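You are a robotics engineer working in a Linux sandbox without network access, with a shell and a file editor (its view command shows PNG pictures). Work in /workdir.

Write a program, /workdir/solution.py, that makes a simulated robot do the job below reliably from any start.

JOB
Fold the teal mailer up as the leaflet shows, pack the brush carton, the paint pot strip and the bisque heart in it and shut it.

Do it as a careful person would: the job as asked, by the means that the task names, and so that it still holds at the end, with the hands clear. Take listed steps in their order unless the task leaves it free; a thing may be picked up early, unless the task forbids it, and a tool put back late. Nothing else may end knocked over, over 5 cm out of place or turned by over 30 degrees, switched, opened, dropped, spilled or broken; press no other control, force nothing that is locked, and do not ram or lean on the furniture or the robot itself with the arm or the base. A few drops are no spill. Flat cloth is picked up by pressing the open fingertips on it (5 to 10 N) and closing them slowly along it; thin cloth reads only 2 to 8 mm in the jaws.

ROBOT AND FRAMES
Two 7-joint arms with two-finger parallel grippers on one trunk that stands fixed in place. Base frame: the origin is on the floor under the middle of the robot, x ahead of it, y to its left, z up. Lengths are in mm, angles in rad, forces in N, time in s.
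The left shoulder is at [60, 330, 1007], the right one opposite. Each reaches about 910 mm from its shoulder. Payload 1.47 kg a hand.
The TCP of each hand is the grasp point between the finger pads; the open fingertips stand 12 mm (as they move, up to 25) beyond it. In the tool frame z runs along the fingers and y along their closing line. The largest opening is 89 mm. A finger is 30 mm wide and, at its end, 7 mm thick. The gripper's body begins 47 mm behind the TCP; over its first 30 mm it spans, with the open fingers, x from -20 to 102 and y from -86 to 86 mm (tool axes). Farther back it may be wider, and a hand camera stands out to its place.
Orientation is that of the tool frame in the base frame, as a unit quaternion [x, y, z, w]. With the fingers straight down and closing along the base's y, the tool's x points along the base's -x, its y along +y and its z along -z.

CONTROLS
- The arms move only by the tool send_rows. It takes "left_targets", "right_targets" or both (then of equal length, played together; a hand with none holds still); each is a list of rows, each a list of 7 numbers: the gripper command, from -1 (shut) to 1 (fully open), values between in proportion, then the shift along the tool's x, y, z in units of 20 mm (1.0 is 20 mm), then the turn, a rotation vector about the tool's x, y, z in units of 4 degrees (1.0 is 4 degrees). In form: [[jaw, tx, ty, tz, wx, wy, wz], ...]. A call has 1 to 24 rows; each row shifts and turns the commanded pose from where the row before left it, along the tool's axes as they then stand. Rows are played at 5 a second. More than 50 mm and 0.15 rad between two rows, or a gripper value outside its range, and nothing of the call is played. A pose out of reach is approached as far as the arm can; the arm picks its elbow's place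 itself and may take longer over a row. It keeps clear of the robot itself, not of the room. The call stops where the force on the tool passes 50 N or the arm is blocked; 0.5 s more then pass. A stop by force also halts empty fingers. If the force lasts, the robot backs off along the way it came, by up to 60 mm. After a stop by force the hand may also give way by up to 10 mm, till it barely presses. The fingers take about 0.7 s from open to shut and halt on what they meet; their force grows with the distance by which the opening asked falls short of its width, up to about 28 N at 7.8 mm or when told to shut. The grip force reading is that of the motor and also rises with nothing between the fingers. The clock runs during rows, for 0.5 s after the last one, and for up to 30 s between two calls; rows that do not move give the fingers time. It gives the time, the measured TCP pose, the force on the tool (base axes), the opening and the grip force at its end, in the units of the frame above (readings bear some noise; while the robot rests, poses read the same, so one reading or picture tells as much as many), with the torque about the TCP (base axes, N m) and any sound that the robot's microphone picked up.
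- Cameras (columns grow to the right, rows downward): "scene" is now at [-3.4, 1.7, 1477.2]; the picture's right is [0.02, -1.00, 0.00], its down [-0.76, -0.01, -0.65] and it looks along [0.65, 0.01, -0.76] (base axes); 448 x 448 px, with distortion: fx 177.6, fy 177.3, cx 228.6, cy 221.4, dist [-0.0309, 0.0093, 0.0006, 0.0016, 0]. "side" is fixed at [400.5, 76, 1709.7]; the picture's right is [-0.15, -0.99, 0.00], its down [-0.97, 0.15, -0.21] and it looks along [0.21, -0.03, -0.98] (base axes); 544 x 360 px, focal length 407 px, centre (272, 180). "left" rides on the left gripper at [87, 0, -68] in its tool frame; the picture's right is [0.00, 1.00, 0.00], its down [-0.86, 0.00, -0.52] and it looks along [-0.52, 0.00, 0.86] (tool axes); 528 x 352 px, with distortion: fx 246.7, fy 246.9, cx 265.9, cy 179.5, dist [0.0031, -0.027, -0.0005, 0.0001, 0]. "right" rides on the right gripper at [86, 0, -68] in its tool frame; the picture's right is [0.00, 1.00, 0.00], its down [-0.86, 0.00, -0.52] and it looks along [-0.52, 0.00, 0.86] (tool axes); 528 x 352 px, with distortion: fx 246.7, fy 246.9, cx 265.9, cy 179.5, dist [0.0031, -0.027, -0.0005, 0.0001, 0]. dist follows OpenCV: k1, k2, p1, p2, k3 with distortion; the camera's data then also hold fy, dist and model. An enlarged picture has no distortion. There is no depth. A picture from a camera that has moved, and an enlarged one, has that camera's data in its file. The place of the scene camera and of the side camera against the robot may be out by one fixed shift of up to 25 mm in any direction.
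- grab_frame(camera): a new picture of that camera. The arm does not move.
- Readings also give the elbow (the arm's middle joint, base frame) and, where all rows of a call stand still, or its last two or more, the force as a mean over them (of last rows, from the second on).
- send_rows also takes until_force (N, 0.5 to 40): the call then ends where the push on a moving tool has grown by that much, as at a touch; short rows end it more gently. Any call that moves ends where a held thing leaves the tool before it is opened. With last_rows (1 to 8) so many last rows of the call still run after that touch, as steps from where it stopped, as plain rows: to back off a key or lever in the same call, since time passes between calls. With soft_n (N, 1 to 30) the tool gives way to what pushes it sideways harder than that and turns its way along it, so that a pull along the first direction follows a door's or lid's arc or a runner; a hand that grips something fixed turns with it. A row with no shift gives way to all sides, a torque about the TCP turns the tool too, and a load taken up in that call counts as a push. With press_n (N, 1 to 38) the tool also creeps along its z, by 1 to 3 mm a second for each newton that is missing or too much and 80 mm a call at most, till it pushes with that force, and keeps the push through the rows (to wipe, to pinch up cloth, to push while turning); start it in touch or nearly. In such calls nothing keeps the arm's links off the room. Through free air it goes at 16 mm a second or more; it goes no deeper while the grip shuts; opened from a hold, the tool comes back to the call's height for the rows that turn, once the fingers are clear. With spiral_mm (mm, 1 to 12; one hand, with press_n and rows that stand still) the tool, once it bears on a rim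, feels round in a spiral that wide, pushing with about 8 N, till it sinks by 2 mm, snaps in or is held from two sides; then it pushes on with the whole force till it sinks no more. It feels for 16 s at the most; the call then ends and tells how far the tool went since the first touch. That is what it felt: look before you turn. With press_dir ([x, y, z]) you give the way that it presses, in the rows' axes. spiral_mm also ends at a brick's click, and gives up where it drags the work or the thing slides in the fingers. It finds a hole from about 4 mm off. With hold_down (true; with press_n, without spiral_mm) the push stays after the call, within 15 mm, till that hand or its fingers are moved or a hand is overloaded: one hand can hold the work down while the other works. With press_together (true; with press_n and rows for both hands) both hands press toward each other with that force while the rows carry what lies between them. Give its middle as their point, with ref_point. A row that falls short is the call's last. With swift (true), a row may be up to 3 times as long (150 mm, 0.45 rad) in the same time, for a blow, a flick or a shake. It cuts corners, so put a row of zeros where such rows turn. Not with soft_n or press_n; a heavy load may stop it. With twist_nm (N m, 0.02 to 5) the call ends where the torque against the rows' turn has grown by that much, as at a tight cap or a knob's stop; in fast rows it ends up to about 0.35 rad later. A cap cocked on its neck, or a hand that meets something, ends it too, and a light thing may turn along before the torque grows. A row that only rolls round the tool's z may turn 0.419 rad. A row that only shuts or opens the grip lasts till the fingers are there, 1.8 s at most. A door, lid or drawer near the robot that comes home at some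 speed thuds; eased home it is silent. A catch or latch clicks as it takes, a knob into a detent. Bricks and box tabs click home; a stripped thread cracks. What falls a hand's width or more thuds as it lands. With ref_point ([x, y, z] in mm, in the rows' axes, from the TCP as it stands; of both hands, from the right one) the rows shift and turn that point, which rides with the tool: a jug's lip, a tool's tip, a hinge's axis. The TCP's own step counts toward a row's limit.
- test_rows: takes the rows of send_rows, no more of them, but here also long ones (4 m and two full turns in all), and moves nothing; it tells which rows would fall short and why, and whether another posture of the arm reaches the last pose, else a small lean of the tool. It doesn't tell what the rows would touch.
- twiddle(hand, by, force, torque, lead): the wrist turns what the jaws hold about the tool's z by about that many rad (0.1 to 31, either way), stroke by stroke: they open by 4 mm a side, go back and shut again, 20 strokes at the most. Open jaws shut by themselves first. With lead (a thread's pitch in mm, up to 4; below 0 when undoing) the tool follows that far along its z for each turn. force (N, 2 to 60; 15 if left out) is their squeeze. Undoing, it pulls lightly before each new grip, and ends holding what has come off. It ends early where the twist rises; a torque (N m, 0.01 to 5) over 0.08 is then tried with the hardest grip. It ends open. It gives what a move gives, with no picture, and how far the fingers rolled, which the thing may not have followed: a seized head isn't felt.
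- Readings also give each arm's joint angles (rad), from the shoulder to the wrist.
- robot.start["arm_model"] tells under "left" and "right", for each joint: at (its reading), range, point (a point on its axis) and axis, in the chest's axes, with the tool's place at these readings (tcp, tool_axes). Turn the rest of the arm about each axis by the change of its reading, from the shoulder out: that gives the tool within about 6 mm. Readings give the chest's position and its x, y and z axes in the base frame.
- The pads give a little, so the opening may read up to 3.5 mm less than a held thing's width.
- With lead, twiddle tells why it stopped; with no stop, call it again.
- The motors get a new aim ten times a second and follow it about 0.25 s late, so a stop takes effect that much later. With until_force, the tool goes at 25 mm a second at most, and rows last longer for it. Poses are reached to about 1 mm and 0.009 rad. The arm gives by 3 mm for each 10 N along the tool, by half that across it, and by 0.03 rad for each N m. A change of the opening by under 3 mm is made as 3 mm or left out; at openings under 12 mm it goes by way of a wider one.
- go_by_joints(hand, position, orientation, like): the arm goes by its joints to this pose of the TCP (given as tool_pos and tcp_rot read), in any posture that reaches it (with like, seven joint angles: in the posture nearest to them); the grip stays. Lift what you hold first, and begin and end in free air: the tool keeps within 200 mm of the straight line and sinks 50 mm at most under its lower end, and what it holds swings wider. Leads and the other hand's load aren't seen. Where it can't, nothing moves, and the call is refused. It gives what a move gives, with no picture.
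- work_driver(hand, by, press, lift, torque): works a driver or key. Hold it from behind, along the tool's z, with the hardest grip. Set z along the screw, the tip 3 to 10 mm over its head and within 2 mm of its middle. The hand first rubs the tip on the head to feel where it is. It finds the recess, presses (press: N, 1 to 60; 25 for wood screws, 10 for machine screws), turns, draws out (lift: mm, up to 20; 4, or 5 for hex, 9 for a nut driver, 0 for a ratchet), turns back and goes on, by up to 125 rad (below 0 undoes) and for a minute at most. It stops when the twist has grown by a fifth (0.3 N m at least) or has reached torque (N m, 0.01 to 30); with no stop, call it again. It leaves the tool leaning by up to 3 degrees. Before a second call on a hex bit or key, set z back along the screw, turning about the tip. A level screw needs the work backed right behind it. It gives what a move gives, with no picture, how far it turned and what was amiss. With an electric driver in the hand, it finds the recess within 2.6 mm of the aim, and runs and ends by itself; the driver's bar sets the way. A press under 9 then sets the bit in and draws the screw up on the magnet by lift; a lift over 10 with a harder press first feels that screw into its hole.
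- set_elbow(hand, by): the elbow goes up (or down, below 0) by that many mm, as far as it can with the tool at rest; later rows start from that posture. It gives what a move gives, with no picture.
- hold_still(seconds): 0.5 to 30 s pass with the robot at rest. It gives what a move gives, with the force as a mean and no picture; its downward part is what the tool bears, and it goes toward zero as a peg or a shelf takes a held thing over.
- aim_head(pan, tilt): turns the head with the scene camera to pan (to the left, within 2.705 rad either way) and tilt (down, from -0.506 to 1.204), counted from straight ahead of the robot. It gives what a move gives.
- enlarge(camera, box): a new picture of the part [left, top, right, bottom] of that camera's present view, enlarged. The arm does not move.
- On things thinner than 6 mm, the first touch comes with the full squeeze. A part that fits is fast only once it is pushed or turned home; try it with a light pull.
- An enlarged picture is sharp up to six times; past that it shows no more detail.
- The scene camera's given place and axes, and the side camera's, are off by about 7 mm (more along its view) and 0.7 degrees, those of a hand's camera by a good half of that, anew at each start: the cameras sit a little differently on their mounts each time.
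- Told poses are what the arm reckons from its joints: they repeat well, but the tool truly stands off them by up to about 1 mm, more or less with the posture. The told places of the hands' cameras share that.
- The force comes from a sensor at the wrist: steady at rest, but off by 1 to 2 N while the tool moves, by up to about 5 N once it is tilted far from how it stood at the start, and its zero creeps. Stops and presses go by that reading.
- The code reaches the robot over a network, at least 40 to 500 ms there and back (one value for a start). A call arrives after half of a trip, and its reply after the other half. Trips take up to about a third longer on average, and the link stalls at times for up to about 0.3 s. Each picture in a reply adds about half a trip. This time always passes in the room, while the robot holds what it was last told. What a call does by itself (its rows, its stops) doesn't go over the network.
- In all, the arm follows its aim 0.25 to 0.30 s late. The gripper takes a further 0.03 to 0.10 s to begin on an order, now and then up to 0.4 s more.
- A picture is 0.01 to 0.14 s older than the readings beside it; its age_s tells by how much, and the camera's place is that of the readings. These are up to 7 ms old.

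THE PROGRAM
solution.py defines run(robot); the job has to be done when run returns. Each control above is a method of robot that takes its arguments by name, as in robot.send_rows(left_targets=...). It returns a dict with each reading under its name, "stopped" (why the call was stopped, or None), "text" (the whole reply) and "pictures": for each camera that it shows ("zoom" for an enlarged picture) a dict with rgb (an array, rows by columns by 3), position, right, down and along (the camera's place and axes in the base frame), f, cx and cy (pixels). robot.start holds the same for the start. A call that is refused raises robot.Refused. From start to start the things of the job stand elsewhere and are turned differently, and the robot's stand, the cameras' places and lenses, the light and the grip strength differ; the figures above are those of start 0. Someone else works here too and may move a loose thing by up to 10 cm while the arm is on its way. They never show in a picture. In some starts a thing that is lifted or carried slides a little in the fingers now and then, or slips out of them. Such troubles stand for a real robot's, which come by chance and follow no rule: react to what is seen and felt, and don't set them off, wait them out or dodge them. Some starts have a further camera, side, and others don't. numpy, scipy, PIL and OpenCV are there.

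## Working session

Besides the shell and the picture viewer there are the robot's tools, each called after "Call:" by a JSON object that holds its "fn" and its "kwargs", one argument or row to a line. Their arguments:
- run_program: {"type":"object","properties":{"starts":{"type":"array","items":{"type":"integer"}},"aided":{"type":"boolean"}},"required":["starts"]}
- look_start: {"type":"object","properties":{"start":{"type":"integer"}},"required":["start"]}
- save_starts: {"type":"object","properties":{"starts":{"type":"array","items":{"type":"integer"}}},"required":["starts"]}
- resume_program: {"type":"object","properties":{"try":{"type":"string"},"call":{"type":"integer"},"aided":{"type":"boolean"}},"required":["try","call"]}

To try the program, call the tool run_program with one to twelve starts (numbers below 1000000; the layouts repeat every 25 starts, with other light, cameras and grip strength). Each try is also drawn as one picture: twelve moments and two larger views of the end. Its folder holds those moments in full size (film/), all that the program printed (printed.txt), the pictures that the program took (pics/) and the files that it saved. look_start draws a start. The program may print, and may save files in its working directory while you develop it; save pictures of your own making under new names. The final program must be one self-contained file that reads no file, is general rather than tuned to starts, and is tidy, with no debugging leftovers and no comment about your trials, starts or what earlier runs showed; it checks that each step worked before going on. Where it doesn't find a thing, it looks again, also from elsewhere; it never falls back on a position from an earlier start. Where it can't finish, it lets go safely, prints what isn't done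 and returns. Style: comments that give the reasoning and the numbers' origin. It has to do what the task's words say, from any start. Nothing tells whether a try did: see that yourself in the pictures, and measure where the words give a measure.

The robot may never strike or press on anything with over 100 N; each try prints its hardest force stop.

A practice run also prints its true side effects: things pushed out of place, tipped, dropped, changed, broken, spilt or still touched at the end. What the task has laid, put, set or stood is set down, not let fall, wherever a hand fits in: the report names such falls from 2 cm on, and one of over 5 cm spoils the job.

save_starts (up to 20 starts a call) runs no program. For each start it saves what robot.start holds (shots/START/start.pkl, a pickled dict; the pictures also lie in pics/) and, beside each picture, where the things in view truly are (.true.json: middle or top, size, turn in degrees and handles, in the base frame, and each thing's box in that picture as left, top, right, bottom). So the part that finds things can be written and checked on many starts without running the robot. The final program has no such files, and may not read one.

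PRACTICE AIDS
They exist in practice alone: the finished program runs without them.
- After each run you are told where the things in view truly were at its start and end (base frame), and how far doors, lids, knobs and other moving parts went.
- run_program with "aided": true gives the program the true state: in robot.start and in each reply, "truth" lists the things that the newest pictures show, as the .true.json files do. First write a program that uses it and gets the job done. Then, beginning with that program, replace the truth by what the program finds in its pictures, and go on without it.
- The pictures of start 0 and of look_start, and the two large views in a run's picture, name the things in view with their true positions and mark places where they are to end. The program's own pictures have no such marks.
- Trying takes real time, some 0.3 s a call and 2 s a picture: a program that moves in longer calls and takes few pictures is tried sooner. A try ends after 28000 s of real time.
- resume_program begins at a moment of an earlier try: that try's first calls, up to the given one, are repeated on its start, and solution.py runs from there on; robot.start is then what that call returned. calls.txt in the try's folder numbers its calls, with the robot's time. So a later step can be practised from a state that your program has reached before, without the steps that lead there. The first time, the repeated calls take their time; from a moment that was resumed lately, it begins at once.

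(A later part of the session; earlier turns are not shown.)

```bash
cd /workdir && cat src/p7.py
```

```text
# ---------------------------------------------------------------------- the lid

WALL_HEIGHT, LID_LENGTH = LID_X - WALL_X, FLAP_X - LID_X
WING_Z = 37  # from the lid's crease; a wing is long here, and a hand that lies flat clears the side wall


def lid_crease(box):
    c, s = cos_sin(box["back"])
    return np.array([WALL_X + WALL_HEIGHT * c, 0, CARD / 2 + WALL_HEIGHT * s])


def on_lid(box, *pose):
    """A pose that is given from the crease of an upright lid, for the lid as it stands."""
    pose = swung(Pose(*pose), 0 * X, Y, 90 - box["back"] - box["lid"])
    return Pose(*(pose[:3] + lid_crease(box)), *pose[3:])


def clamp_lid(box, hand):
    """Grip the lid from the side, through the flat wing."""
    hand.go(on_lid(box, -5, 175, WING_Z + 90, 270, 0, 50, 60), on_lid(box, -5, 140, WING_Z + 25, *FLAT, 60))
    hand.go(on_lid(box, -2, 50, WING_Z, *FLAT, 60))
    hand.go(on_lid(box, 0, 50, WING_Z, *FLAT, 0), step=12)
    if not 1 < hand.width < 8:
        raise Failed(f"the lid is not in the jaws; they read {hand.width:.1f} mm")


def unclamp_lid(box, hand, w):
    hand.go(Pose(w=w))
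    hand.go(on_lid(box, 0, 140, WING_Z + 25, *FLAT, w), step=20)


def pinch_wing(box, hand):
    """One finger takes the wing round; the other goes behind the lid, and they pinch the two together."""
    def outside(angle, radius):
        return on_lid(box, *pushing(np.array([0, WING_Y, WING_Z]), Y, -X, angle, radius, *FLAT))

    def jaws(inner, outer, y):
        return on_lid(box, (inner + outer) / 2, y, WING_Z, *FLAT, outer - inner)

    hand.go(on_lid(box, 30, 145, WING_Z + 12, *FLAT, 0), on_lid(box, 30, 101, WING_Z + 8, *FLAT, 0))
    hand.go(on_lid(box, 0, 101, WING_Z + 8, *FLAT, 0), outside(45, 24), step=8)
    hand.go(outside(70, 25), outside(88, 26), step=8)
    hand.go(jaws(-26, 8, 80), step=8)
    hand.go(jaws(-23, 6, 64), step=6)
    hand.go(jaws(-14, 5, 52), step=6)
    hand.go(jaws(-1.5, -1.5, 50), step=20)
    hand.bot.wait(0.5)


def crease_flap(box, hand):
    """The tuck flap is only folded to 110: it should still spring against the front wall, to hold the lid."""
    tilt = box["back"] + box["lid"] - 90
    attitude = (450, tilt - 5, 15)
    way = [on_lid(box, *pushing(np.array([0, 10, LID_LENGTH]), Z, -X, angle, radius, *attitude))
           for angle, radius in ((45, 26), (70, 30), (90, 32), (110, 32))]
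    hand.go(on_lid(box, 0, 170, LID_LENGTH + 70, 330, tilt, 30, 0), on_lid(box, 42, 10, LID_LENGTH + 90, *attitude, 0),
            on_lid(box, 42, 10, LID_LENGTH + 30, *attitude, 0))
    hand.go(on_lid(box, 5, 10, LID_LENGTH + 30, *attitude, 0), way[0], step=8)
    hand.go(*way[1:], step=8)
    hand.bot.wait(0.5)
    hand.go(*way[-2::-1], step=15)
    hand.go(on_lid(box, -10, 10, LID_LENGTH + 80, *attitude, 0))
    hand.go(on_lid(box, -40, 170, LID_LENGTH + 90, 450, tilt, 20, 0))


def fold_lid_flaps(job):
    """Wings and tuck flap. One hand always holds the lid, so that its own crease stays straight."""
    left, right = job.hands
    job.look()
    box = job.box
    clamp_lid(box, left)
    right.go(on_lid(box, 10, 190, WING_Z + 80, 270, 0, 50, 0))
    right.steer(35)
    pinch_wing(box, right)
    unclamp_lid(box, left, 50)
    pinch_wing(box, left)
    unclamp_lid(box, left, 60)
    crease_flap(box, left)
    # Only the finger on the wing moves at first; the other would drag the box.
    right.go(on_lid(box, -27, 50, WING_Z, *FLAT, 58), step=20)
    right.go(on_lid(box, -24, 135, WING_Z + 30, *FLAT, 58), step=20)
    right.go(Pose(-10, 200, 170, w=0))
    job.look({"left wing": 92, "right wing": 100, "flap": 52})


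def shut_lid(job):
    """The right hand holds the box down by a side wall. The left one pushes the lid over with its
    outer finger, while its inner finger curls the tuck flap in behind the front wall."""
    left, right = job.hands
    job.bot.move({left: [Pose(-60, 150, 200, 450, 0, 10, 0)],
                  right: [Pose(0, 150, 130, 450, 0, 20, 0), Pose(0, 105, 100, 450, 0, 13)]})
    left.steer(0, Pose(-80, 25, 120, 450, -5, 5))
    right.press_on(Pose(0, 93.5, 66), 25)
    # The flap needs the box's place to 2 mm along X, and the press may have shifted it: feel the front wall.
    left.go(Pose(-76, 25, 48), Pose(-70, 25, 35, 450, -8, 0))
    if not left.go(Pose(x=-52), step=1.5, until_force=2):
        raise Failed("the front wall is not where it was seen")
    shift = left.true_pose.x + 13.5 + WALL_X + CARD / 2  # the finger's back is 13.5 from the fingertips' middle
    job.bot.frame = Frame(*job.bot.frame.to_base(shift * X), job.bot.frame.yaw)
    crease = lid_crease(job.box)[::2]  # from here on points are (X, Z)

    def along(slope):
        c, s = cos_sin(slope)
        return np.array([-c, s])

    def on_top(slope, radius):
        return crease + radius * along(slope) + CARD / 2 * along(slope + 90)

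    def on_flap(slope, angle, radius):
        return crease + LID_LENGTH * along(slope) + radius * along(slope - angle) + CARD / 2 * along(slope - angle + 90)

    def jaws(outer, inner):
        (x, z), (dx, dz) = (outer + inner) / 2, outer - inner
        return Pose(x, 0, z, 450, np.degrees(np.arctan2(-dz, dx)), 0, np.hypot(dx, dz))

    def outer_only(outer, lean, w):
        return jaws(outer, outer + w * along(lean))

    slowly = dict(step=5, turn=4)
    left.go(Pose(x=-75), Pose(-60, 5, 225), Pose(crease[0] - 30, 0, 220, 450, 0, 0, 85))
    left.go(outer_only(on_top(95, 70) + (9, 0), 0, 85))
    left.go(*(outer_only(on_top(slope, 70), lean, 85) for slope, lean in ((90, 2), (72, 14), (55, 27))), **slowly)
    # The flap's tip has to pass the front wall's top on its inside, so it is curled to 120 meanwhile.
    for slope, angle, on_flap_at, on_lid_at in ((55, 45, 35, 70), (55, 70, 35, 70), (53, 92, 35, 68), (49, 110, 35, 64),
                                                (43, 121, 35, 60), (32, 123, 34, 52), (23, 114, 23, 46)):
        left.go(jaws(on_top(slope, on_lid_at), on_flap(slope, angle, on_flap_at)), **slowly)
    left.go(outer_only(on_top(22, 46), 0, 62), **slowly)
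    left.go(outer_only(on_top(14, 56), 10, 62), outer_only(on_top(5, 70), 14, 62), **slowly)
    left.go(outer_only(on_top(-3, 70), 14, 62), **slowly)
    job.bot.wait(DWELL)
    left.go(Pose(z=120), step=8)
    right.lift_off()
    job.bot.both(Pose(0, 170, 140, 450, 0, 10, 0))
    for hand in job.hands:
        job.rest(hand)
    job.bot.wait(DWELL)  # a lid that doesn't hold has crept up by then
    job.look({"lid": 90, "flap": 88})


# ---------------------------------------------------------------- the whole job

# A step is done when its creases stand at their least angles and its check holds.
Step = namedtuple("Step", "what action creases check attempts", defaults=({}, lambda: True, 4))


def steps(job):
    yield Step("find the mailer and the things", job.survey, check=lambda: job.table, attempts=2)
    yield Step("make room for the work", partial(clear_the_way, job), check=lambda: not in_the_way(job), attempts=6)
    yield Step("lift the back wall", partial(lift_back_wall, job), {"back": 45})
    yield Step("fold the back wall up", partial(set_back_wall, job), {"back": 78})
    yield Step("lift the front wall", partial(lift_front_wall, job), {"front": 35})
    yield Step("fold the front wall up", partial(set_front_wall, job), {"front": 72})
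    for hand in job.hands:
        for end, action in (("front", fold_front_ear), ("back", fold_back_ear)):
            ear = f"{hand.name} {end} ear"
            yield Step(f"fold the {ear} in", partial(action, job, hand), {ear: 80})
    for hand in job.hands[::-1]:
        wall = f"{hand.name} wall"
        yield Step(f"roll the {wall} over", partial(fold_side_wall, job, hand), {wall: 82},
                   partial(job.latched.get, hand.name))
    for thing in THINGS:
        yield Step(f"pack the {thing.name}", partial(pack, job, thing),
                   check=partial(job.packed.__contains__, thing), attempts=7)
    yield Step("fold the lid's flaps", partial(fold_lid_flaps, job), {"left wing": 80, "right wing": 80, "flap": 35})
    yield Step("shut the lid", partial(shut_lid, job), {"lid": 84})


def achieve(job, step):
    """Repeat a step till its result is seen. Before each new attempt the hands get clear, and look."""
    def done():
        return all(job.box[name] >= least for name, least in step.creases.items()) and step.check()

    for number in range(step.attempts):
        try:
            if number:
                job.retreat()
                if job.table:
                    job.look({name: job.box[name] for name in step.creases})
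            if not done():
                step.action()
            if done():
                return True
        except Failed as failure:
            print(f"  starting over, as {failure}")
    return False


def run(robot):
    job = Job(robot)
    to_do = list(steps(job))
    while to_do:
        print(to_do[0].what)
        if not achieve(job, to_do[0]):
            with suppress(Failed):
                job.retreat()
            print("Not done:", "; ".join(step.what for step in to_do))
            return
        del to_do[0]
    print("The mailer is folded, packed and shut.")
```

```bash
cd /workdir && cat src/p6.py
```

```text
# ------------------------------------------------------- picking things up, packing

# turn: the bearing of the camera's side in the thing's frame. lean: towards the camera's side.
# A hand only leans about its closing line, and keeps that lean, so the thing stays level.
Grip = namedtuple("Grip", "turn lean")
# How a thing is moved: by which routine, hand and grip, through which poses, and to which place.
Plan = namedtuple("Plan", "action hand grip way goal")

AWAY = Pose(400, 430, FLY_HEIGHT, 270, 0, 20, 0)  # the idle hand, in the table's frame
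CARRY = 26  # a carried thing's underside: just over the other things, so that a slip does no harm
OVER_WALL = 73  # likewise, 13 mm over the box's walls
OVER_LID = 150  # the last resort, where no way leads round the box; the gripper then clears the open lid
# The box is only wide enough for jaws that close along Y, so the long things go in by their ends.
# Leaning 12 degrees to the front keeps the gripper off the lid. The carton and the strip lie side
# by side with room for a finger's edge between them, the heart on both. (X, Z) of their undersides:
SLOTS = {CARTON: (-14, CARD), STRIP: (22, CARD), HEART: (4, CARD + THING_HEIGHT)}
PACK_LEAN = 12
PACK_GRIPS = (90, 270), (PACK_LEAN,)  # turns and leans
# From here a hand's camera sees the box's floor over the front wall.
OVER_BOX = Pose(15, 20, 90, 180, -PACK_LEAN, 0, OPEN)
# The outline of a tall thing takes in its foot and some shadow, and the balls round a finger are
# generous. So if there is no other way, the planner lets them overlap by this much.
SLACK = 16


def span(thing, grip):
    return thing.length if grip.turn % 180 == 90 else thing.width


def raised(pose, mm):
    return pose._replace(z=pose.z + mm)


def holding(hand, thing, place, grip, spin=None):
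    """The hand's own pose for a thing that lies at a place. The pads' lower corner stays 4 mm up."""
    height = 4 + 15 * abs(cos_sin(grip.lean)[1])
    x, y, z, own_spin = hand.to_own(Pose(place.x, place.y, place.z + height, place.yaw + grip.turn, 0, 0, 0))[:4]
    spin = 150 + (own_spin - 150) % 360 if spin is None else spin
    return Pose(x, y, z, spin, *(grip.lean * np.array(cos_sin(spin))), span(thing, grip))


def in_box(box, x, y, z, grip):
    """The place of a thing at this point of the box, held with the hand's camera to the front."""
    return Frame(*frame_of(box).to_base([x, y, z]), box["yaw"] + 180 - grip.turn)


class Planner:
    """Finds hand, grip and way for moving one thing, clear of everything else that is known."""

    def __init__(self, job, thing, box):
        self.job, self.thing, self.box, self.table = job, thing, box, job.table
        job.bot.frame = job.table.frame
        turns, shifts = panel_places(box)
        flat = grid(Frame(0, 0, CARD / 2, 0), (-104, 240), (-204, 204), 8).reshape(-1, 3)
        panels = MAILER.label_at(flat)
        card = (turns[panels] @ flat[..., None])[panels >= 0, :, 0] + shifts[panels[panels >= 0]]
        self.others = [footprint(other, place) + 10 * Z for other, place in job.places.items() if other is not thing]
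        self.card = cKDTree(card[card[:, 2] > self.table.z + 10])
        self.rest = cKDTree(np.vstack([self.table.obstacles, *self.others]))
        self.slack, self.height = 0, CARRY

    def first(self, *makers):
        """The first plan that one of the makers comes up with; without slack, and low, if it can."""
        for (self.slack, self.height), make in itertools.product(
                ((0, CARRY), (SLACK, CARRY), (SLACK, OVER_LID)), makers):
            plan = make()
            if plan:
                return plan
        return None

    def room(self, hand, pose):
        """The gripper's clearance, less the 4 mm by which things may be off."""
        tcp, axes = tool_place(hand.to_base(pose))
        balls = gripper_balls(round(pose.w))
        middles = balls[:, :3] @ axes.T + tcp
        return (np.minimum(self.card.query(middles)[0], self.rest.query(middles)[0] + self.slack) - balls[:, 3]).min() - 4

    @staticmethod
    def reaches(hand, pose):
        joints = hand.arm.posture(pose, EASY_SWIVEL)
        return joints is not None and joints[Arm.ELBOW] > 0.6

    def can_hold(self, hand, pose):
        wide = opened(pose, min(OPEN, pose.w + 20))
        return (all(self.room(hand, part) > 0 for part in (wide, backed(wide, 50), raised(wide, 50), raised(wide, 110)))
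                and all(self.reaches(hand, hand.to_base(part)) for part in (backed(wide, 50), pose)))

    def route(self, hand, grip, start, end):
        """The roomiest of some ways between two poses that keep over the table, or None.
        They are straight or bowed, and the hand turns all along, or early or late."""
        first, last = np.array([start[:3], end[:3]]) + self.height * Z
        aside = np.cross(Z, unit(last - first + 1e-6))
        ways = []
        for bow, turning in itertools.product((0, 40, -40, 80, -80, 120, -120), ((0, 1), (0, 0.3), (0.75, 1))):
            shares = np.union1d(np.linspace(0, 1, 17), np.linspace(*turning, int(abs(end.spin - start.spin) / 15)))
            points = first + np.outer(shares, last - first) + np.outer(bow * np.sin(np.pi * shares), aside)
            if not self.table.at(self.table.free, points * (1, hand.side, 1)).all():
                continue
            spins = np.interp(shares, turning, (start.spin, end.spin))
            way = [Pose(*point, spin, *lean, start.w)
                   for point, spin, lean in zip(points, spins, grip.lean * np.transpose(cos_sin(spins)))]
            rooms = np.array(list(itertools.takewhile(lambda mm: mm > 0, (self.room(hand, pose) for pose in way))))
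            if len(rooms) == len(way):
                ways.append(((np.maximum(12 - rooms, 0) ** 2).mean() + abs(bow) / 700, way))
        return next((way for _, way in sorted(ways)
                     if all(self.reaches(hand, hand.to_base(pose)) for pose in way)), None)

    def holds(self, place, turns=(0, 180, 90, 270), leans=(0, -12, 12, -24, 24)):
        """The hands and grips that can take the thing from a place, the nearer hand first."""
        if self.thing is HEART:  # it can also be held between a flank and the lobe opposite
            turns = (0, 90, 180, 270, 45, 135, 225, 315)
        for hand in sorted(self.job.hands, key=lambda hand: np.linalg.norm(hand.arm.shoulder - place[:3])):
            for grip in itertools.starmap(Grip, itertools.product(turns, leans)):
                pose = holding(hand, self.thing, place, grip)
                if self.can_hold(hand, pose):
                    yield hand, grip, pose

    def to_box(self, place):
        """To the box's side, with a grip and a hand that can go on from there to the thing's slot."""
        box, (x, z) = self.box, SLOTS[self.thing]
        side = np.sign(frame_of(box).to_local(place[:3])[1])
        for hand, grip, start in self.holds(place, *PACK_GRIPS):
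            goal = in_box(box, -25, 160 * side, 0, grip)
            gate, slot = (holding(hand, self.thing, frame, grip) for frame in (goal, in_box(box, x, 0, z, grip)))
            needed = [hand.to_base(pose) for pose in (raised(gate, OVER_WALL), raised(slot, OVER_WALL - z), slot)]
            if all(self.reaches(hand, pose) for pose in needed):
                way = self.route(hand, grip, start, gate)
                if way:
                    return Plan(put_in_box, hand, grip, way, goal)
        return None

    def to_table(self, place, spots, suits):
        """To the first of some spots that can be got to, in a turn that suits."""
        holds, suits = list(self.holds(place)), cache(suits)
        for spot, (hand, grip, start) in itertools.product(spots, holds[:16]):
            for spin in sorted((190, 270, 360, 450), key=lambda spin: abs(spin - start.spin)):
                goal = Frame(*spot, wrap(mirrored(Pose(0, 0, 0, spin, 0, 0, 0), hand.side).spin - grip.turn))
                end = holding(hand, self.thing, goal, grip)
                if self.can_hold(hand, end) and suits(goal):
                    way = self.route(hand, grip, start, end)
                    if way:
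                        return Plan(move_on_table, hand, grip, way, goal)
        return None

    def spots(self, shunned, near):
        """Places for the thing outside a zone, with the whole of it on free table, nearest first."""
        table = self.table
        barred = table.grown(shunned | ~table.free, self.thing.length / 2 + 8)
        if self.others:
            barred |= table.grown(table.hull(self.others), 75)
        spots = table.points[::6, ::6][~barred[::6, ::6]]
        stretch = np.min([np.linalg.norm((spots - hand.arm.shoulder)[:, :2], axis=1) for hand in self.job.hands], 0)
        cost = np.linalg.norm(spots - near, axis=1) + 3 * np.maximum(stretch - 680, 0)
        return spots[np.argsort(cost)][:25]


def search(job, thing):
    """Look for a thing all over the table, from several places."""
    table = job.table
    middle = np.array([np.mean(Table.X_RANGE), table.left - 330, table.z])
    for x, y, spin in ((0, 210, 450), (60, 230, 190), (0, 200, 290)):
        job.bot.frame = Frame(table.front + 80, *middle[1:], 0)
        job.fly(Pose(x, y, LOOK_HEIGHT, spin, 0, 0, OPEN))
        views = [job.eyes.zoom(middle, 430), job.eyes.grab("left"), job.eyes.grab("right")]
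        place = find_thing(thing, views, middle, 480)
        if place and table.at(table.free, np.array(place[:3])):
            job.places[thing] = place
            break
    job.go_home()
    return thing in job.places


def withdraw(hand):
    """From over a thing, up and back towards the shoulder, to where a move by joints can begin."""
    aim = hand.to_base(Pose(z=FLY_HEIGHT))
    away = aim[:2] - hand.arm.shoulder[:2]
    x, y = aim[:2] - unit(away) * max(0, np.linalg.norm(away) - 620)
    hand.go(hand.to_own(aim._replace(x=x, y=y)))


def fetch(job, thing, plan):
    """Take the thing and carry it along the plan's way. It may have been moved meanwhile, so the
    last look is from 5 cm; if it isn't there, the hand withdraws and this tells False."""
    hand, place = plan.hand, job.places.pop(thing)
    job.bot.frame = job.table.frame
    pose = holding(hand, thing, place, plan.grip)
    width, wide = pose.w, min(OPEN, pose.w + 20)
    hand.other.fly(AWAY)
    hand.fly(opened(pose, wide)._replace(z=FLY_HEIGHT))
    hand.go(Pose(), backed(opened(pose, wide), 50))
    seen = find_thing(thing, [job.eyes.grab(hand.name)], np.array(place[:3]), 110)
    turn = seen and wrap(seen.yaw - place.yaw, 180)
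    if not seen or np.linalg.norm(np.subtract(seen[:3], place[:3])) > 15 or abs(turn) > 12:
        if seen:
            job.places[thing] = seen
        withdraw(hand)
        job.go_home()
        return False
    place = seen._replace(yaw=place.yaw + turn)
    pose = opened(holding(hand, thing, place, plan.grip, pose.spin + hand.side * turn), wide)
    # The carton's ends leave only 2 mm a side, so a finger may land on one: then try a little aside.
    for aside in (0, 2.5, -2.5):
        down = Pose(*(pose[:3] + aside * tool_axes(*pose[3:6])[:, 1]), *pose[3:])
        hand.go(backed(down, 20))
        if not hand.go(down, step=5, until_force=4):
            break
        hand.go(backed(hand.pose, 12))
    else:
        raise Failed(f"the fingers don't get round the {thing.name}")
    hand.go(opened(hand.pose, width - 9), step=OPEN)  # 8 mm short gives the full squeeze
    if abs(hand.width - width + 1) > 5:
        raise Failed(f"the {thing.name} is not in the jaws; they read {hand.width:.1f} mm")
    hand.holds = thing
    hand.go(raised(hand.pose, plan.way[0].z - holding(hand, thing, place, plan.grip).z), step=12)
    hand.go(*(opened(pose, hand.aim.w) for pose in plan.way[1:]), step=25)
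    return True


def put_down(hand, thing, place, grip):
    """Lower the thing to its place till it stands there, let go, and rise 5 cm."""
    pose = holding(hand, thing, place, grip, hand.pose.spin)
    hand.go(raised(opened(pose, hand.aim.w), 9), step=15, until_force=8)
    hand.set_down()
    hand.go(raised(opened(pose, hand.aim.w), 50), step=15)


def move_on_table(job, thing, plan):
    if fetch(job, thing, plan):
        put_down(plan.hand, thing, plan.goal, plan.grip)
        seen = find_thing(thing, [job.eyes.grab(plan.hand.name)], np.array(plan.goal[:3]), 60)
        if seen:
            job.places[thing] = seen
        withdraw(plan.hand)
        job.go_home()


def work_zone(job):
    """The part of the table that the blank and the low fingers will sweep."""
    start, goal = frame_of(job.box), edge_stage(job)
    boxes = [flat_blank(Frame(*frame)) for frame in np.linspace(start._replace(yaw=wrap(start.yaw)), goal, 12)]
    boxes += [{**flat_blank(side_stage(job, hand)), "back": 60} for hand in job.hands]
    zone = job.table.hull([np.vstack(MAILER.surfaces(box)[0]) for box in boxes[11:]])
    zone |= np.any([job.table.cover(box) for box in boxes], axis=0)
    return job.table.grown(zone, 22)


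def lid_stage(job):
    """Where the box is packed and shut. It stands square, for both hands lie flat beside it at once."""
    return job.stage(work_depth(job), 440, 0)


def packing_planner(job, thing):
    """A planner for the time when the open box will stand at that place."""
    walls = [name for name in PANELS if name.split()[-1] not in ("floor", "lid", "flap", "wing")]
    return Planner(job, thing, {**flat_blank(lid_stage(job)), **dict.fromkeys(walls, 90)})


def in_the_way(job):
    """The things that lie where the mailer will be worked on, or that the box would bar the way to."""
    zone = work_zone(job)

    def stays(thing, place):
        planner = packing_planner(job, thing)
        return not job.table.at(zone, footprint(thing, place)).any() and planner.first(lambda: any(planner.holds(place)))

    return [thing for thing in THINGS if thing not in job.places or not stays(thing, job.places[thing])]


def clear_the_way(job):
    """Set aside the things that are in the way; best so that they can go straight to the box later."""
    for thing in in_the_way(job):
        if thing not in job.places and not search(job, thing):
            raise Failed(f"the {thing.name} is nowhere to be seen")
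        if thing in in_the_way(job):
            planner, later, place = Planner(job, thing, job.box), packing_planner(job, thing), job.places[thing]
            to_spot = partial(planner.to_table, place, planner.spots(work_zone(job), place[:3]))
            plan = planner.first(partial(to_spot, later.to_box), partial(to_spot, lambda goal: any(later.holds(goal))))
            if not plan:
                raise Failed(f"there is no way to set the {thing.name} aside")
            move_on_table(job, thing, plan)


def look_in_box(job, thing, hand):
    """From over the box, see whether the thing lies inside: on the floor or on another one."""
    job.bot.frame = box = frame_of(job.box)
    hand.go(Pose(z=OVER_BOX.z), OVER_BOX)
    view = job.eyes.grab(hand.name)
    for z in (CARD, CARD + THING_HEIGHT):
        seen = find_thing(thing, [view], box.to_base(z * Z), 60)
        if seen and (abs(box.to_local(seen[:3])[:2]) < (WALL_X, EAR_Y)).all():
            job.packed.add(thing)
    hand.go(Pose(-25, 120, 130, 220), Pose(-25, 200, FLY_HEIGHT, 270))
    job.go_home()


def put_in_box(job, thing, plan):
    """The thing is carried low to the box's side, and only there lifted over the wall."""
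    hand, grip, (x, z) = plan.hand, plan.grip, SLOTS[thing]
    if fetch(job, thing, plan):
        job.look()
        slot = in_box(job.box, x, 0, z, grip)
        over = raised(opened(holding(hand, thing, slot, grip), hand.aim.w), OVER_WALL - z)
        hand.go(Pose(z=over.z), over, step=20)
        put_down(hand, thing, slot, grip)
        job.put_in.add(thing)
        look_in_box(job, thing, hand)


def pack(job, thing):
    """Put a thing in its slot. If no hand can take it there from where it lies, it is first laid
    beside the box, turned so that one can."""
    if job.right.holds or not job.is_at(lid_stage(job), 35, 45, 15):
        bring_box(job, job.right, lid_stage(job))
        let_box_go(job, job.right)
        job.bot.both(Pose(z=FLY_HEIGHT))
        job.go_home()
    if thing not in job.places:  # it slipped, was moved, or wasn't seen in the box
        job.bot.frame = frame_of(job.box)
        job.left.go(Pose(-25, 120, 150, 220, -PACK_LEAN, 0), raised(OVER_BOX, 30))
        look_in_box(job, thing, job.left)
        if thing in job.packed or not search(job, thing):
            job.packed |= job.put_in & {thing}  # hidden in the box, then, where it was felt to stand
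            return
    job.look()
    planner, place = Planner(job, thing, job.box), job.places[thing]
    box = frame_of(job.box)
    near = box.to_base([-25, 180 * np.sign(box.to_local(place[:3])[1]), 0])
    spots = planner.spots(job.table.grown(job.table.cover(job.box), 30), near)
    plan = planner.first(partial(planner.to_box, place), partial(planner.to_table, place, spots, planner.to_box))
    if not plan:
        raise Failed(f"there is no way to get the {thing.name} to the box")
    plan.action(job, thing, plan)
```

```bash
cd /workdir && cat src/p2.py
```

```text
# ------------------------------------------------------------ the mailer's model

# The blank as it lies flat, in the box frame; sizes measured on close-up pictures of it.
# A crease's angle is 0 when flat and 90 when folded as the leaflet shows.
CARD = 3.0  # thickness; the creases lie half way through it
WALL_X, EAR_Y, SIDE_Y, WING_Y = 45.5, 80.0, 83.2, 72.0  # creases of front/back wall, ears, side walls, wings
LID_X, FLAP_X = 102.9, 190.3  # creases of the lid and its tuck flap

Panel = namedtuple("Panel", "parent hinge axis outline")


def blank_panels():
    def whole(half):
        return np.array(half + [(x, -y) for x, y in half[::-1]])

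    ear = np.array([(48.5, EAR_Y), (48.5, 116), (50, 119), (53, 120), (83.5, 120), (98.4, 95), (99, EAR_Y)])
    wing = np.array([(104.8, WING_Y), (105.5, 77.5), (108, 85), (113, 94), (121.5, 103.5), (131, 112),
                     (141.8, 119), (165.5, 119), (182, WING_Y)])
    panels = {
        "floor": Panel(None, 0 * X, Z, whole([(-WALL_X, SIDE_Y), (WALL_X, SIDE_Y)])),
        "front": Panel("floor", -WALL_X * X, Y,
                       whole([(-90.7, 0.1), (-94, 7.8), (-101.7, 11), (-101.7, EAR_Y), (-WALL_X, EAR_Y)])),
        "back": Panel("floor", WALL_X * X, -Y, whole([(WALL_X, EAR_Y), (LID_X, EAR_Y)])),
        "lid": Panel("back", LID_X * X, -Y, whole([(LID_X, WING_Y), (FLAP_X, WING_Y)])),
        "flap": Panel("lid", FLAP_X * X, -Y, whole([(FLAP_X, 66.5), (220, 66.5), (229, 64), (236, 57.5), (239, 48)])),
    }
    for side, s in (("left", 1), ("right", -1)):
        for name, parent, y, outline in (
                ("front ear", "front", EAR_Y, ear * (-1, 1)),
                ("back ear", "back", EAR_Y, ear),
                ("wall", "floor", SIDE_Y, [(-46.5, SIDE_Y), (46.5, SIDE_Y), (46.5, 140.3), (-46.5, 140.3)]),
                ("top", f"{side} wall", 140.3, [(-42.3, 140.3), (42.3, 140.3), (42, 147.1), (-42, 147.1)]),
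                ("inner", f"{side} top", 147.1, [(-42, 147.1), (42, 147.1), (39.2, 200.7), (-39.2, 200.7)]),
                ("wing", "lid", WING_Y, wing)):
            panels[f"{side} {name}"] = Panel(parent, s * y * Y, s * X, np.array(outline) * (1, s))
    return panels


PANELS = blank_panels()


def flat_blank(frame):
    """A mailer's state: its frame's four numbers and the angle of each panel's crease."""
    return {**frame._asdict(), **dict.fromkeys(PANELS, 0.0)}


def frame_of(box):
    return Frame(*(box[key] for key in Frame._fields))


def at_height(points, z):
    points = np.asarray(points, float)
    return np.concatenate([points, np.full(points.shape[:-1] + (1,), z)], -1)


def panel_places(box):
    """For each panel, the turn and shift that take it from the flat blank to the base frame."""
    places = {None: (rotation(Z, box["yaw"]), np.array(frame_of(box)[:3]))}
    for name, panel in PANELS.items():
        turn, shift = places[panel.parent]
        fold, hinge = rotation(panel.axis, box[name]), panel.hinge + CARD / 2 * Z
        places[name] = turn @ fold, turn @ (hinge - fold @ hinge) + shift
    return [np.array(part) for part in zip(*list(places.values())[1:])]


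class Card:
    """The mailer's surfaces: teal faces and brown cut edges."""

    def __init__(self):
        self.corners = [at_height(panel.outline, z) for panel in PANELS.values() for z in (0, CARD)]
        self.labels = np.full((512, 512), -1, np.int32)  # which panel lies at (X + 256, Y + 256)
        for number, panel in enumerate(PANELS.values()):
            cv2.fillPoly(self.labels, [np.int32(panel.outline[:, ::-1].round() + 256)], number)
        cuts = [(number, *cut) for number, name in enumerate(PANELS) for cut in self.cuts_of(name)]
        self.cut_panel, self.cut_quad, self.cut_normal = map(np.array, zip(*cuts))

    def label_at(self, points):
        cells = np.clip(np.nan_to_num(points[..., :2]).round() + 256, 0, 511).astype(int)
        return self.labels[cells[..., 0], cells[..., 1]]

    def cuts_of(self, name):
        """Short pieces of a panel's outline that aren't creases, with their outward normals."""
        outline, names = PANELS[name].outline, list(PANELS)
        joined = [i for i, other in enumerate(names) if other == PANELS[name].parent or PANELS[other].parent == name]
        sense = np.sign(cv2.contourArea(np.float32(outline), oriented=True))
        for a, b in zip(outline, np.roll(outline, -1, 0)):
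            normal = np.cross(unit([*(b - a), 0]), Z) * sense
            ends = np.linspace(a, b, int(np.linalg.norm(b - a) / 10) + 2)
            for p, q in zip(ends, ends[1:]):
                if self.label_at((p + q) / 2 + 2 * normal[:2]) not in joined:
                    yield [(*p, 0), (*q, 0), (*q, CARD), (*p, CARD)], normal

    def surfaces(self, box):
        """The faces and the cut edges as polygons in the base frame."""
        turns, shifts = panel_places(box)
        faces = [corners @ turns[i // 2].T + shifts[i // 2] for i, corners in enumerate(self.corners)]
        return faces, self.cut_quad @ turns[self.cut_panel].swapaxes(1, 2) + shifts[self.cut_panel, None]

    def cuts_seen(self, box, eye):
        """Which cut edges face the eye and aren't behind a panel."""
        turns, shifts = panel_places(box)
        normals = (turns[self.cut_panel] @ self.cut_normal[..., None])[..., 0]
        middles = self.surfaces(box)[1].mean(1) + normals
        seen = ((eye - middles) * normals).sum(1) > 0
        for number, (turn, shift) in enumerate(zip(turns, shifts)):
            start, end = (middles - shift) @ turn - CARD / 2 * Z, (eye - shift) @ turn - CARD / 2 * Z
            share = start[:, 2] / (start[:, 2] - end[2] + 1e-9)  # where the ray meets the panel's plane
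            hit = self.label_at(start + share[:, None] * (end - start)) == number
            seen &= ~(hit & (share > 0) & (share < 1) & (self.cut_panel != number))
        return seen


MAILER = Card()


# --------------------------------------------------------------------- pictures

def balanced(rgb):
    """Colours as shares of the picture's white, which is taken from its bright, dull parts."""
    rgb = rgb.astype(np.float32)
    sample = rgb[::4, ::4].reshape(-1, 3)
    dull = sample[np.ptp(sample, axis=1) <= 0.3 * sample.max(1)]
    if len(dull) < 50:
        return rgb / 200
    return rgb / np.maximum(np.median(dull[dull.sum(1) >= np.percentile(dull.sum(1), 70)], axis=0), 1)


def teal_share(rgb):
    """How much of each pixel is teal. The excess of green over red mixes linearly across an
    outline, so it is set against its peak nearby; teal in deep shade is told by its ratio."""
    red, green, blue = cv2.split(cv2.GaussianBlur(rgb, (0, 0), 0.6))
    excess = green - red - np.abs(blue - green)
    ratio = excess / (green + 0.04)
    near = np.ones((7, 7), np.uint8)
    share = excess / np.maximum(cv2.dilate(excess, near), 0.02) * (cv2.dilate(ratio, near) > 0.3)
    return np.clip(np.maximum(2 * share - 0.5, 5 * ratio - 1.75), 0, 1)


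class View:
    """One picture, freed of distortion and colour cast, with the robot's own arms masked.
    `mount` is its camera's error: a shift and a turn in the camera's axes."""

    def __init__(self, picture, mount, balls):
        self.mount = mount
        self.given = np.array(picture["position"]), np.column_stack([picture[k] for k in ("right", "down", "along")])
        self.focal = np.array([picture["f"], picture.get("fy", picture["f"])])
        self.centre = np.array([picture["cx"], picture["cy"]]) - 0.5  # OpenCV counts from the first pixel's middle
        rgb = np.asarray(picture["rgb"])
        self.size = np.array(rgb.shape[1::-1])
        inside = np.ones(rgb.shape[:2], np.float32)
        if picture.get("dist") is not None:
            lens = np.array([[self.focal[0], 0, self.centre[0]], [0, self.focal[1], self.centre[1]], [0, 0, 1]])
            rgb, inside = (cv2.undistort(image, lens, np.array(picture["dist"], float)) for image in (rgb, inside))
        self.rgb = balanced(rgb)
        self.teal = teal_share(self.rgb)
        self.clear = np.float32(inside > 0.99)
        offsets = balls[:, :3] - self.eye
        tangents = (offsets ** 2).sum(1) - balls[:, 3] ** 2
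        outside = tangents > 0  # a hand's camera sits inside its own ball
        self.hide((self.rays() @ offsets[outside].T > np.sqrt(tangents[outside])).any(-1))

    @property
    def eye(self):
        return self.given[0] + self.given[1] @ self.mount[:3]

    @property
    def axes(self):
        return self.given[1] @ rotation(self.mount[3:])

    def rays(self):
        """The directions of every fourth pixel."""
        columns, rows = np.meshgrid(*(np.arange(1.5, n, 4) for n in self.size))
        rays = at_height((np.stack([columns, rows], -1) - self.centre) / self.focal, 1) @ self.axes.T
        return rays / np.linalg.norm(rays, axis=-1, keepdims=True)

    def hide(self, rays):
        self.clear *= cv2.resize(np.float32(rays), tuple(self.size)) < 0.2

    def project(self, points):
        local = (points - self.eye) @ self.axes
        return self.centre + self.focal * local[..., :2] / np.maximum(local[..., 2:], 5)

    def sample(self, image, points):
        """The image's values at base-frame points (rows, columns, 3), and where they are seen."""
        pixels = np.float32(np.clip(self.project(points), -10, 1e4))
        values, seen = (cv2.remap(source, pixels, None, cv2.INTER_LINEAR) for source in (image, self.clear))
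        return values, (seen > 0.99) & ((points - self.eye) @ self.axes[:, 2] > 5)


class Sheet:
    """A view at a chosen grain (mm a pixel), against which the model is drawn and compared."""

    def __init__(self, view, box, grain):
        self.view = view
        self.distance = np.linalg.norm(view.eye - frame_of(box)[:3])
        self.size = tuple(np.int32(view.size * min(1, self.distance / view.focal[0] / grain)))
        self.teal, clear = (cv2.resize(image, self.size, interpolation=cv2.INTER_AREA)
                            for image in (view.teal, view.clear))
        self.clear = np.float32(clear > 0.99)
        self.cuts = MAILER.cuts_seen(box, view.eye)

    def draw(self, box):
        """The teal that the model would show; drawn three times as fine for smooth outlines."""
        faces, quads = MAILER.surfaces(box)
        scale = 3 * np.array(self.size) / self.view.size
        pixels = self.view.project(np.vstack(faces + [quads[self.cuts].reshape(-1, 3)]))
        pixels = np.int32(np.clip((pixels + 0.5) * scale - 0.5, -1e4, 1e4) * 16)
        *faces, quads = np.split(pixels, np.cumsum([len(face) for face in faces]))
        canvas = np.zeros((3 * self.size[1], 3 * self.size[0]), np.uint8)
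        for face in faces:
            cv2.fillPoly(canvas, [face], 255, shift=4)
        cv2.fillPoly(canvas, list(quads.reshape(-1, 4, 2)), 0, shift=4)
        return np.float32(cv2.resize(canvas, self.size, interpolation=cv2.INTER_AREA)) / 255

    def error(self, box):
        # The factor makes a whole outline count as a measurement good to about 0.2 pixels.
        return 0.3 * cv2.GaussianBlur((self.draw(box) - self.teal) * self.clear, (0, 0), 1.0).ravel()


def fit(box, views, spreads, mounts=(), grains=(8, 3, 1.2)):
    """Adjust the box's numbers named in `spreads`, and the camera mounts, till the model looks
    like the views (Gauss-Newton, coarse to fine). Each number is drawn towards its first value
    according to its spread, so that one which no view shows stays as it is.
    Gives the standard error of each of the box's numbers."""
    # (owner, key, spread, change that moves the picture by about a millimetre)
    unknowns = [(box, key, spread, 0.4 if key == "yaw" else 1.0) for key, spread in spreads.items()]
    for mount, shift, turn in mounts:
        unknowns += [(mount, i, shift, 1.0) if i < 3 else (mount, i, turn, 0.12) for i in range(6)]
    first = np.array([owner[key] for owner, key, _, _ in unknowns])
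    stiffness = np.array([spread ** -2.0 for _, _, spread, _ in unknowns])
    for grain in grains:
        for _ in range(15 if grain > 2 else 6):
            normal = np.diag(stiffness)
            pull = stiffness * (first - [owner[key] for owner, key, _, _ in unknowns])
            for sheet in (Sheet(view, box, grain) for view in views):
                slopes = {}
                for i, (owner, key, _, size) in enumerate(unknowns):
                    if owner is box or owner is sheet.view.mount:
                        value, change = owner[key], 0.6 * grain * size
                        owner[key] = value + change
                        ahead = sheet.error(box)
                        owner[key] = value - change
                        slopes[i] = (ahead - sheet.error(box)) / (2 * change)
                        owner[key] = value
                used, slope = list(slopes), np.array(list(slopes.values()))
                normal[np.ix_(used, used)] += slope @ slope.T
                pull[used] -= slope @ sheet.error(box)
            step = np.linalg.solve(normal, pull)
            for (owner, key, _, _), change in zip(unknowns, step):
                owner[key] += change
            if all(abs(change) < 0.12 * grain * size for (*_, size), change in zip(unknowns, step)):
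                break
    return dict(zip(spreads, np.sqrt(np.diag(np.linalg.inv(normal)))))


def scan(box, views, choices, grain):
    """Give the box the best of some sets of values; of equally good ones the first."""
    sheets = [Sheet(view, box, grain) for view in views]

    def cost(choice):
        trial = {**box, **choice}
        for sheet in sheets:
            sheet.cuts = MAILER.cuts_seen(trial, sheet.view.eye) if grain < 5 else sheet.cuts
        return sum((sheet.error(trial) ** 2).sum() for sheet in sheets)

    box.update(min(choices, key=cost))


def track(box, views, folded):
    """Follow the box in new views. The creases named in `folded` may stand at any angle, since a
    step may have failed. Others change little, and those folded into the box's inside can't be seen."""
    place = dict(x=15, y=15, yaw=8)
    fit(box, views, {**place, **dict.fromkeys(folded, 20)}, grains=(8, 3))
    for name in folded:
        scan(box, views, [{name: angle} for angle in (box[name], *np.arange(0.0, 130, 6))], 2)
    seen = [name for name in list(PANELS)[1:] if name in ("front", "back", "lid") or box[name] < 30]
    fit(box, views, {**place, **dict.fromkeys(seen, 5), **dict.fromkeys(folded, 15)}, grains=(3, 1.2))


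def relocate(box, views):
    """Find the box's place again within 12 cm and 30 degrees."""
    shifts = range(-120, 121, 20)
    scan(box, views, [dict(x=box["x"] + x, y=box["y"] + y, yaw=box["yaw"] + turn)
                      for x, y, turn in itertools.product(shifts, shifts, range(-30, 31, 15))], 10)


def misfit(box, views):
    """The mean gap between the model's outline and the teal near it in the views, in mm."""
    wrong = length = 0
    for sheet in (Sheet(view, box, 2) for view in views):
        drawn = sheet.draw(box)
        outline = cv2.morphologyEx(np.uint8(drawn > 0.5), cv2.MORPH_GRADIENT, np.ones((3, 3), np.uint8))
        near = cv2.dilate(outline, np.ones((13, 13), np.uint8)) * sheet.clear
        wrong += ((np.abs(drawn - sheet.teal) > 0.6) * near).sum()
        length += (outline * sheet.clear).sum() / 2
    return 2 * wrong / length if length > 50 else np.inf


def grid(frame, x_range, y_range, cell):
    """Base-frame points on a grid in the frame's plane; rows run along its X, columns along its Y."""
    xs, ys = (np.arange(low, high + cell / 2, cell) for low, high in (x_range, y_range))
    return frame.to_base(at_height(np.stack(np.meshgrid(xs, ys, indexing="ij"), -1), 0))


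def outline_of(box, frame, x_range, y_range, cell):
    """The box as seen from straight above, as a mask on grid(frame, ...)."""
    mask = np.zeros(grid(frame, x_range, y_range, cell).shape[:2], np.uint8)
    for face in MAILER.surfaces(box)[0]:
        cells = (frame.to_local(face)[:, :2] - (x_range[0], y_range[0])) / cell
        cv2.fillPoly(mask, [np.int32(cells[:, ::-1].round())], 1)
    return mask


def search_blank(views, z):
    """The flat blank's rough frame: its outline is slid and turned over a plan view of all that is teal."""
    points = grid(Frame(0, 0, z, 0), (250, 1000), (-600, 600), 6)
    votes = [(2 * teal - 1) * seen for teal, seen in (view.sample(view.teal, points) for view in views)]
    plan = np.float32(np.sum(votes, 0) / np.maximum(np.count_nonzero(votes, axis=0), 1))
    best = (-np.inf,)
    for yaw in range(-180, 180, 10):
        inside = outline_of(flat_blank(Frame(0, 0, 0, yaw)), Frame(0, 0, 0, 0), (-282, 282), (-282, 282), 6)
        pattern = np.float32(2.0 * inside - cv2.dilate(inside, np.ones((9, 9), np.uint8)))  # with a rim that isn't teal
        score = cv2.filter2D(plan, -1, pattern / np.abs(pattern).sum(), borderType=cv2.BORDER_CONSTANT)
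        best = max(best, (score.max(), *points.reshape(-1, 3)[score.argmax()], yaw))
    return Frame(*best[1:]) if best[0] > 0.45 else None
```

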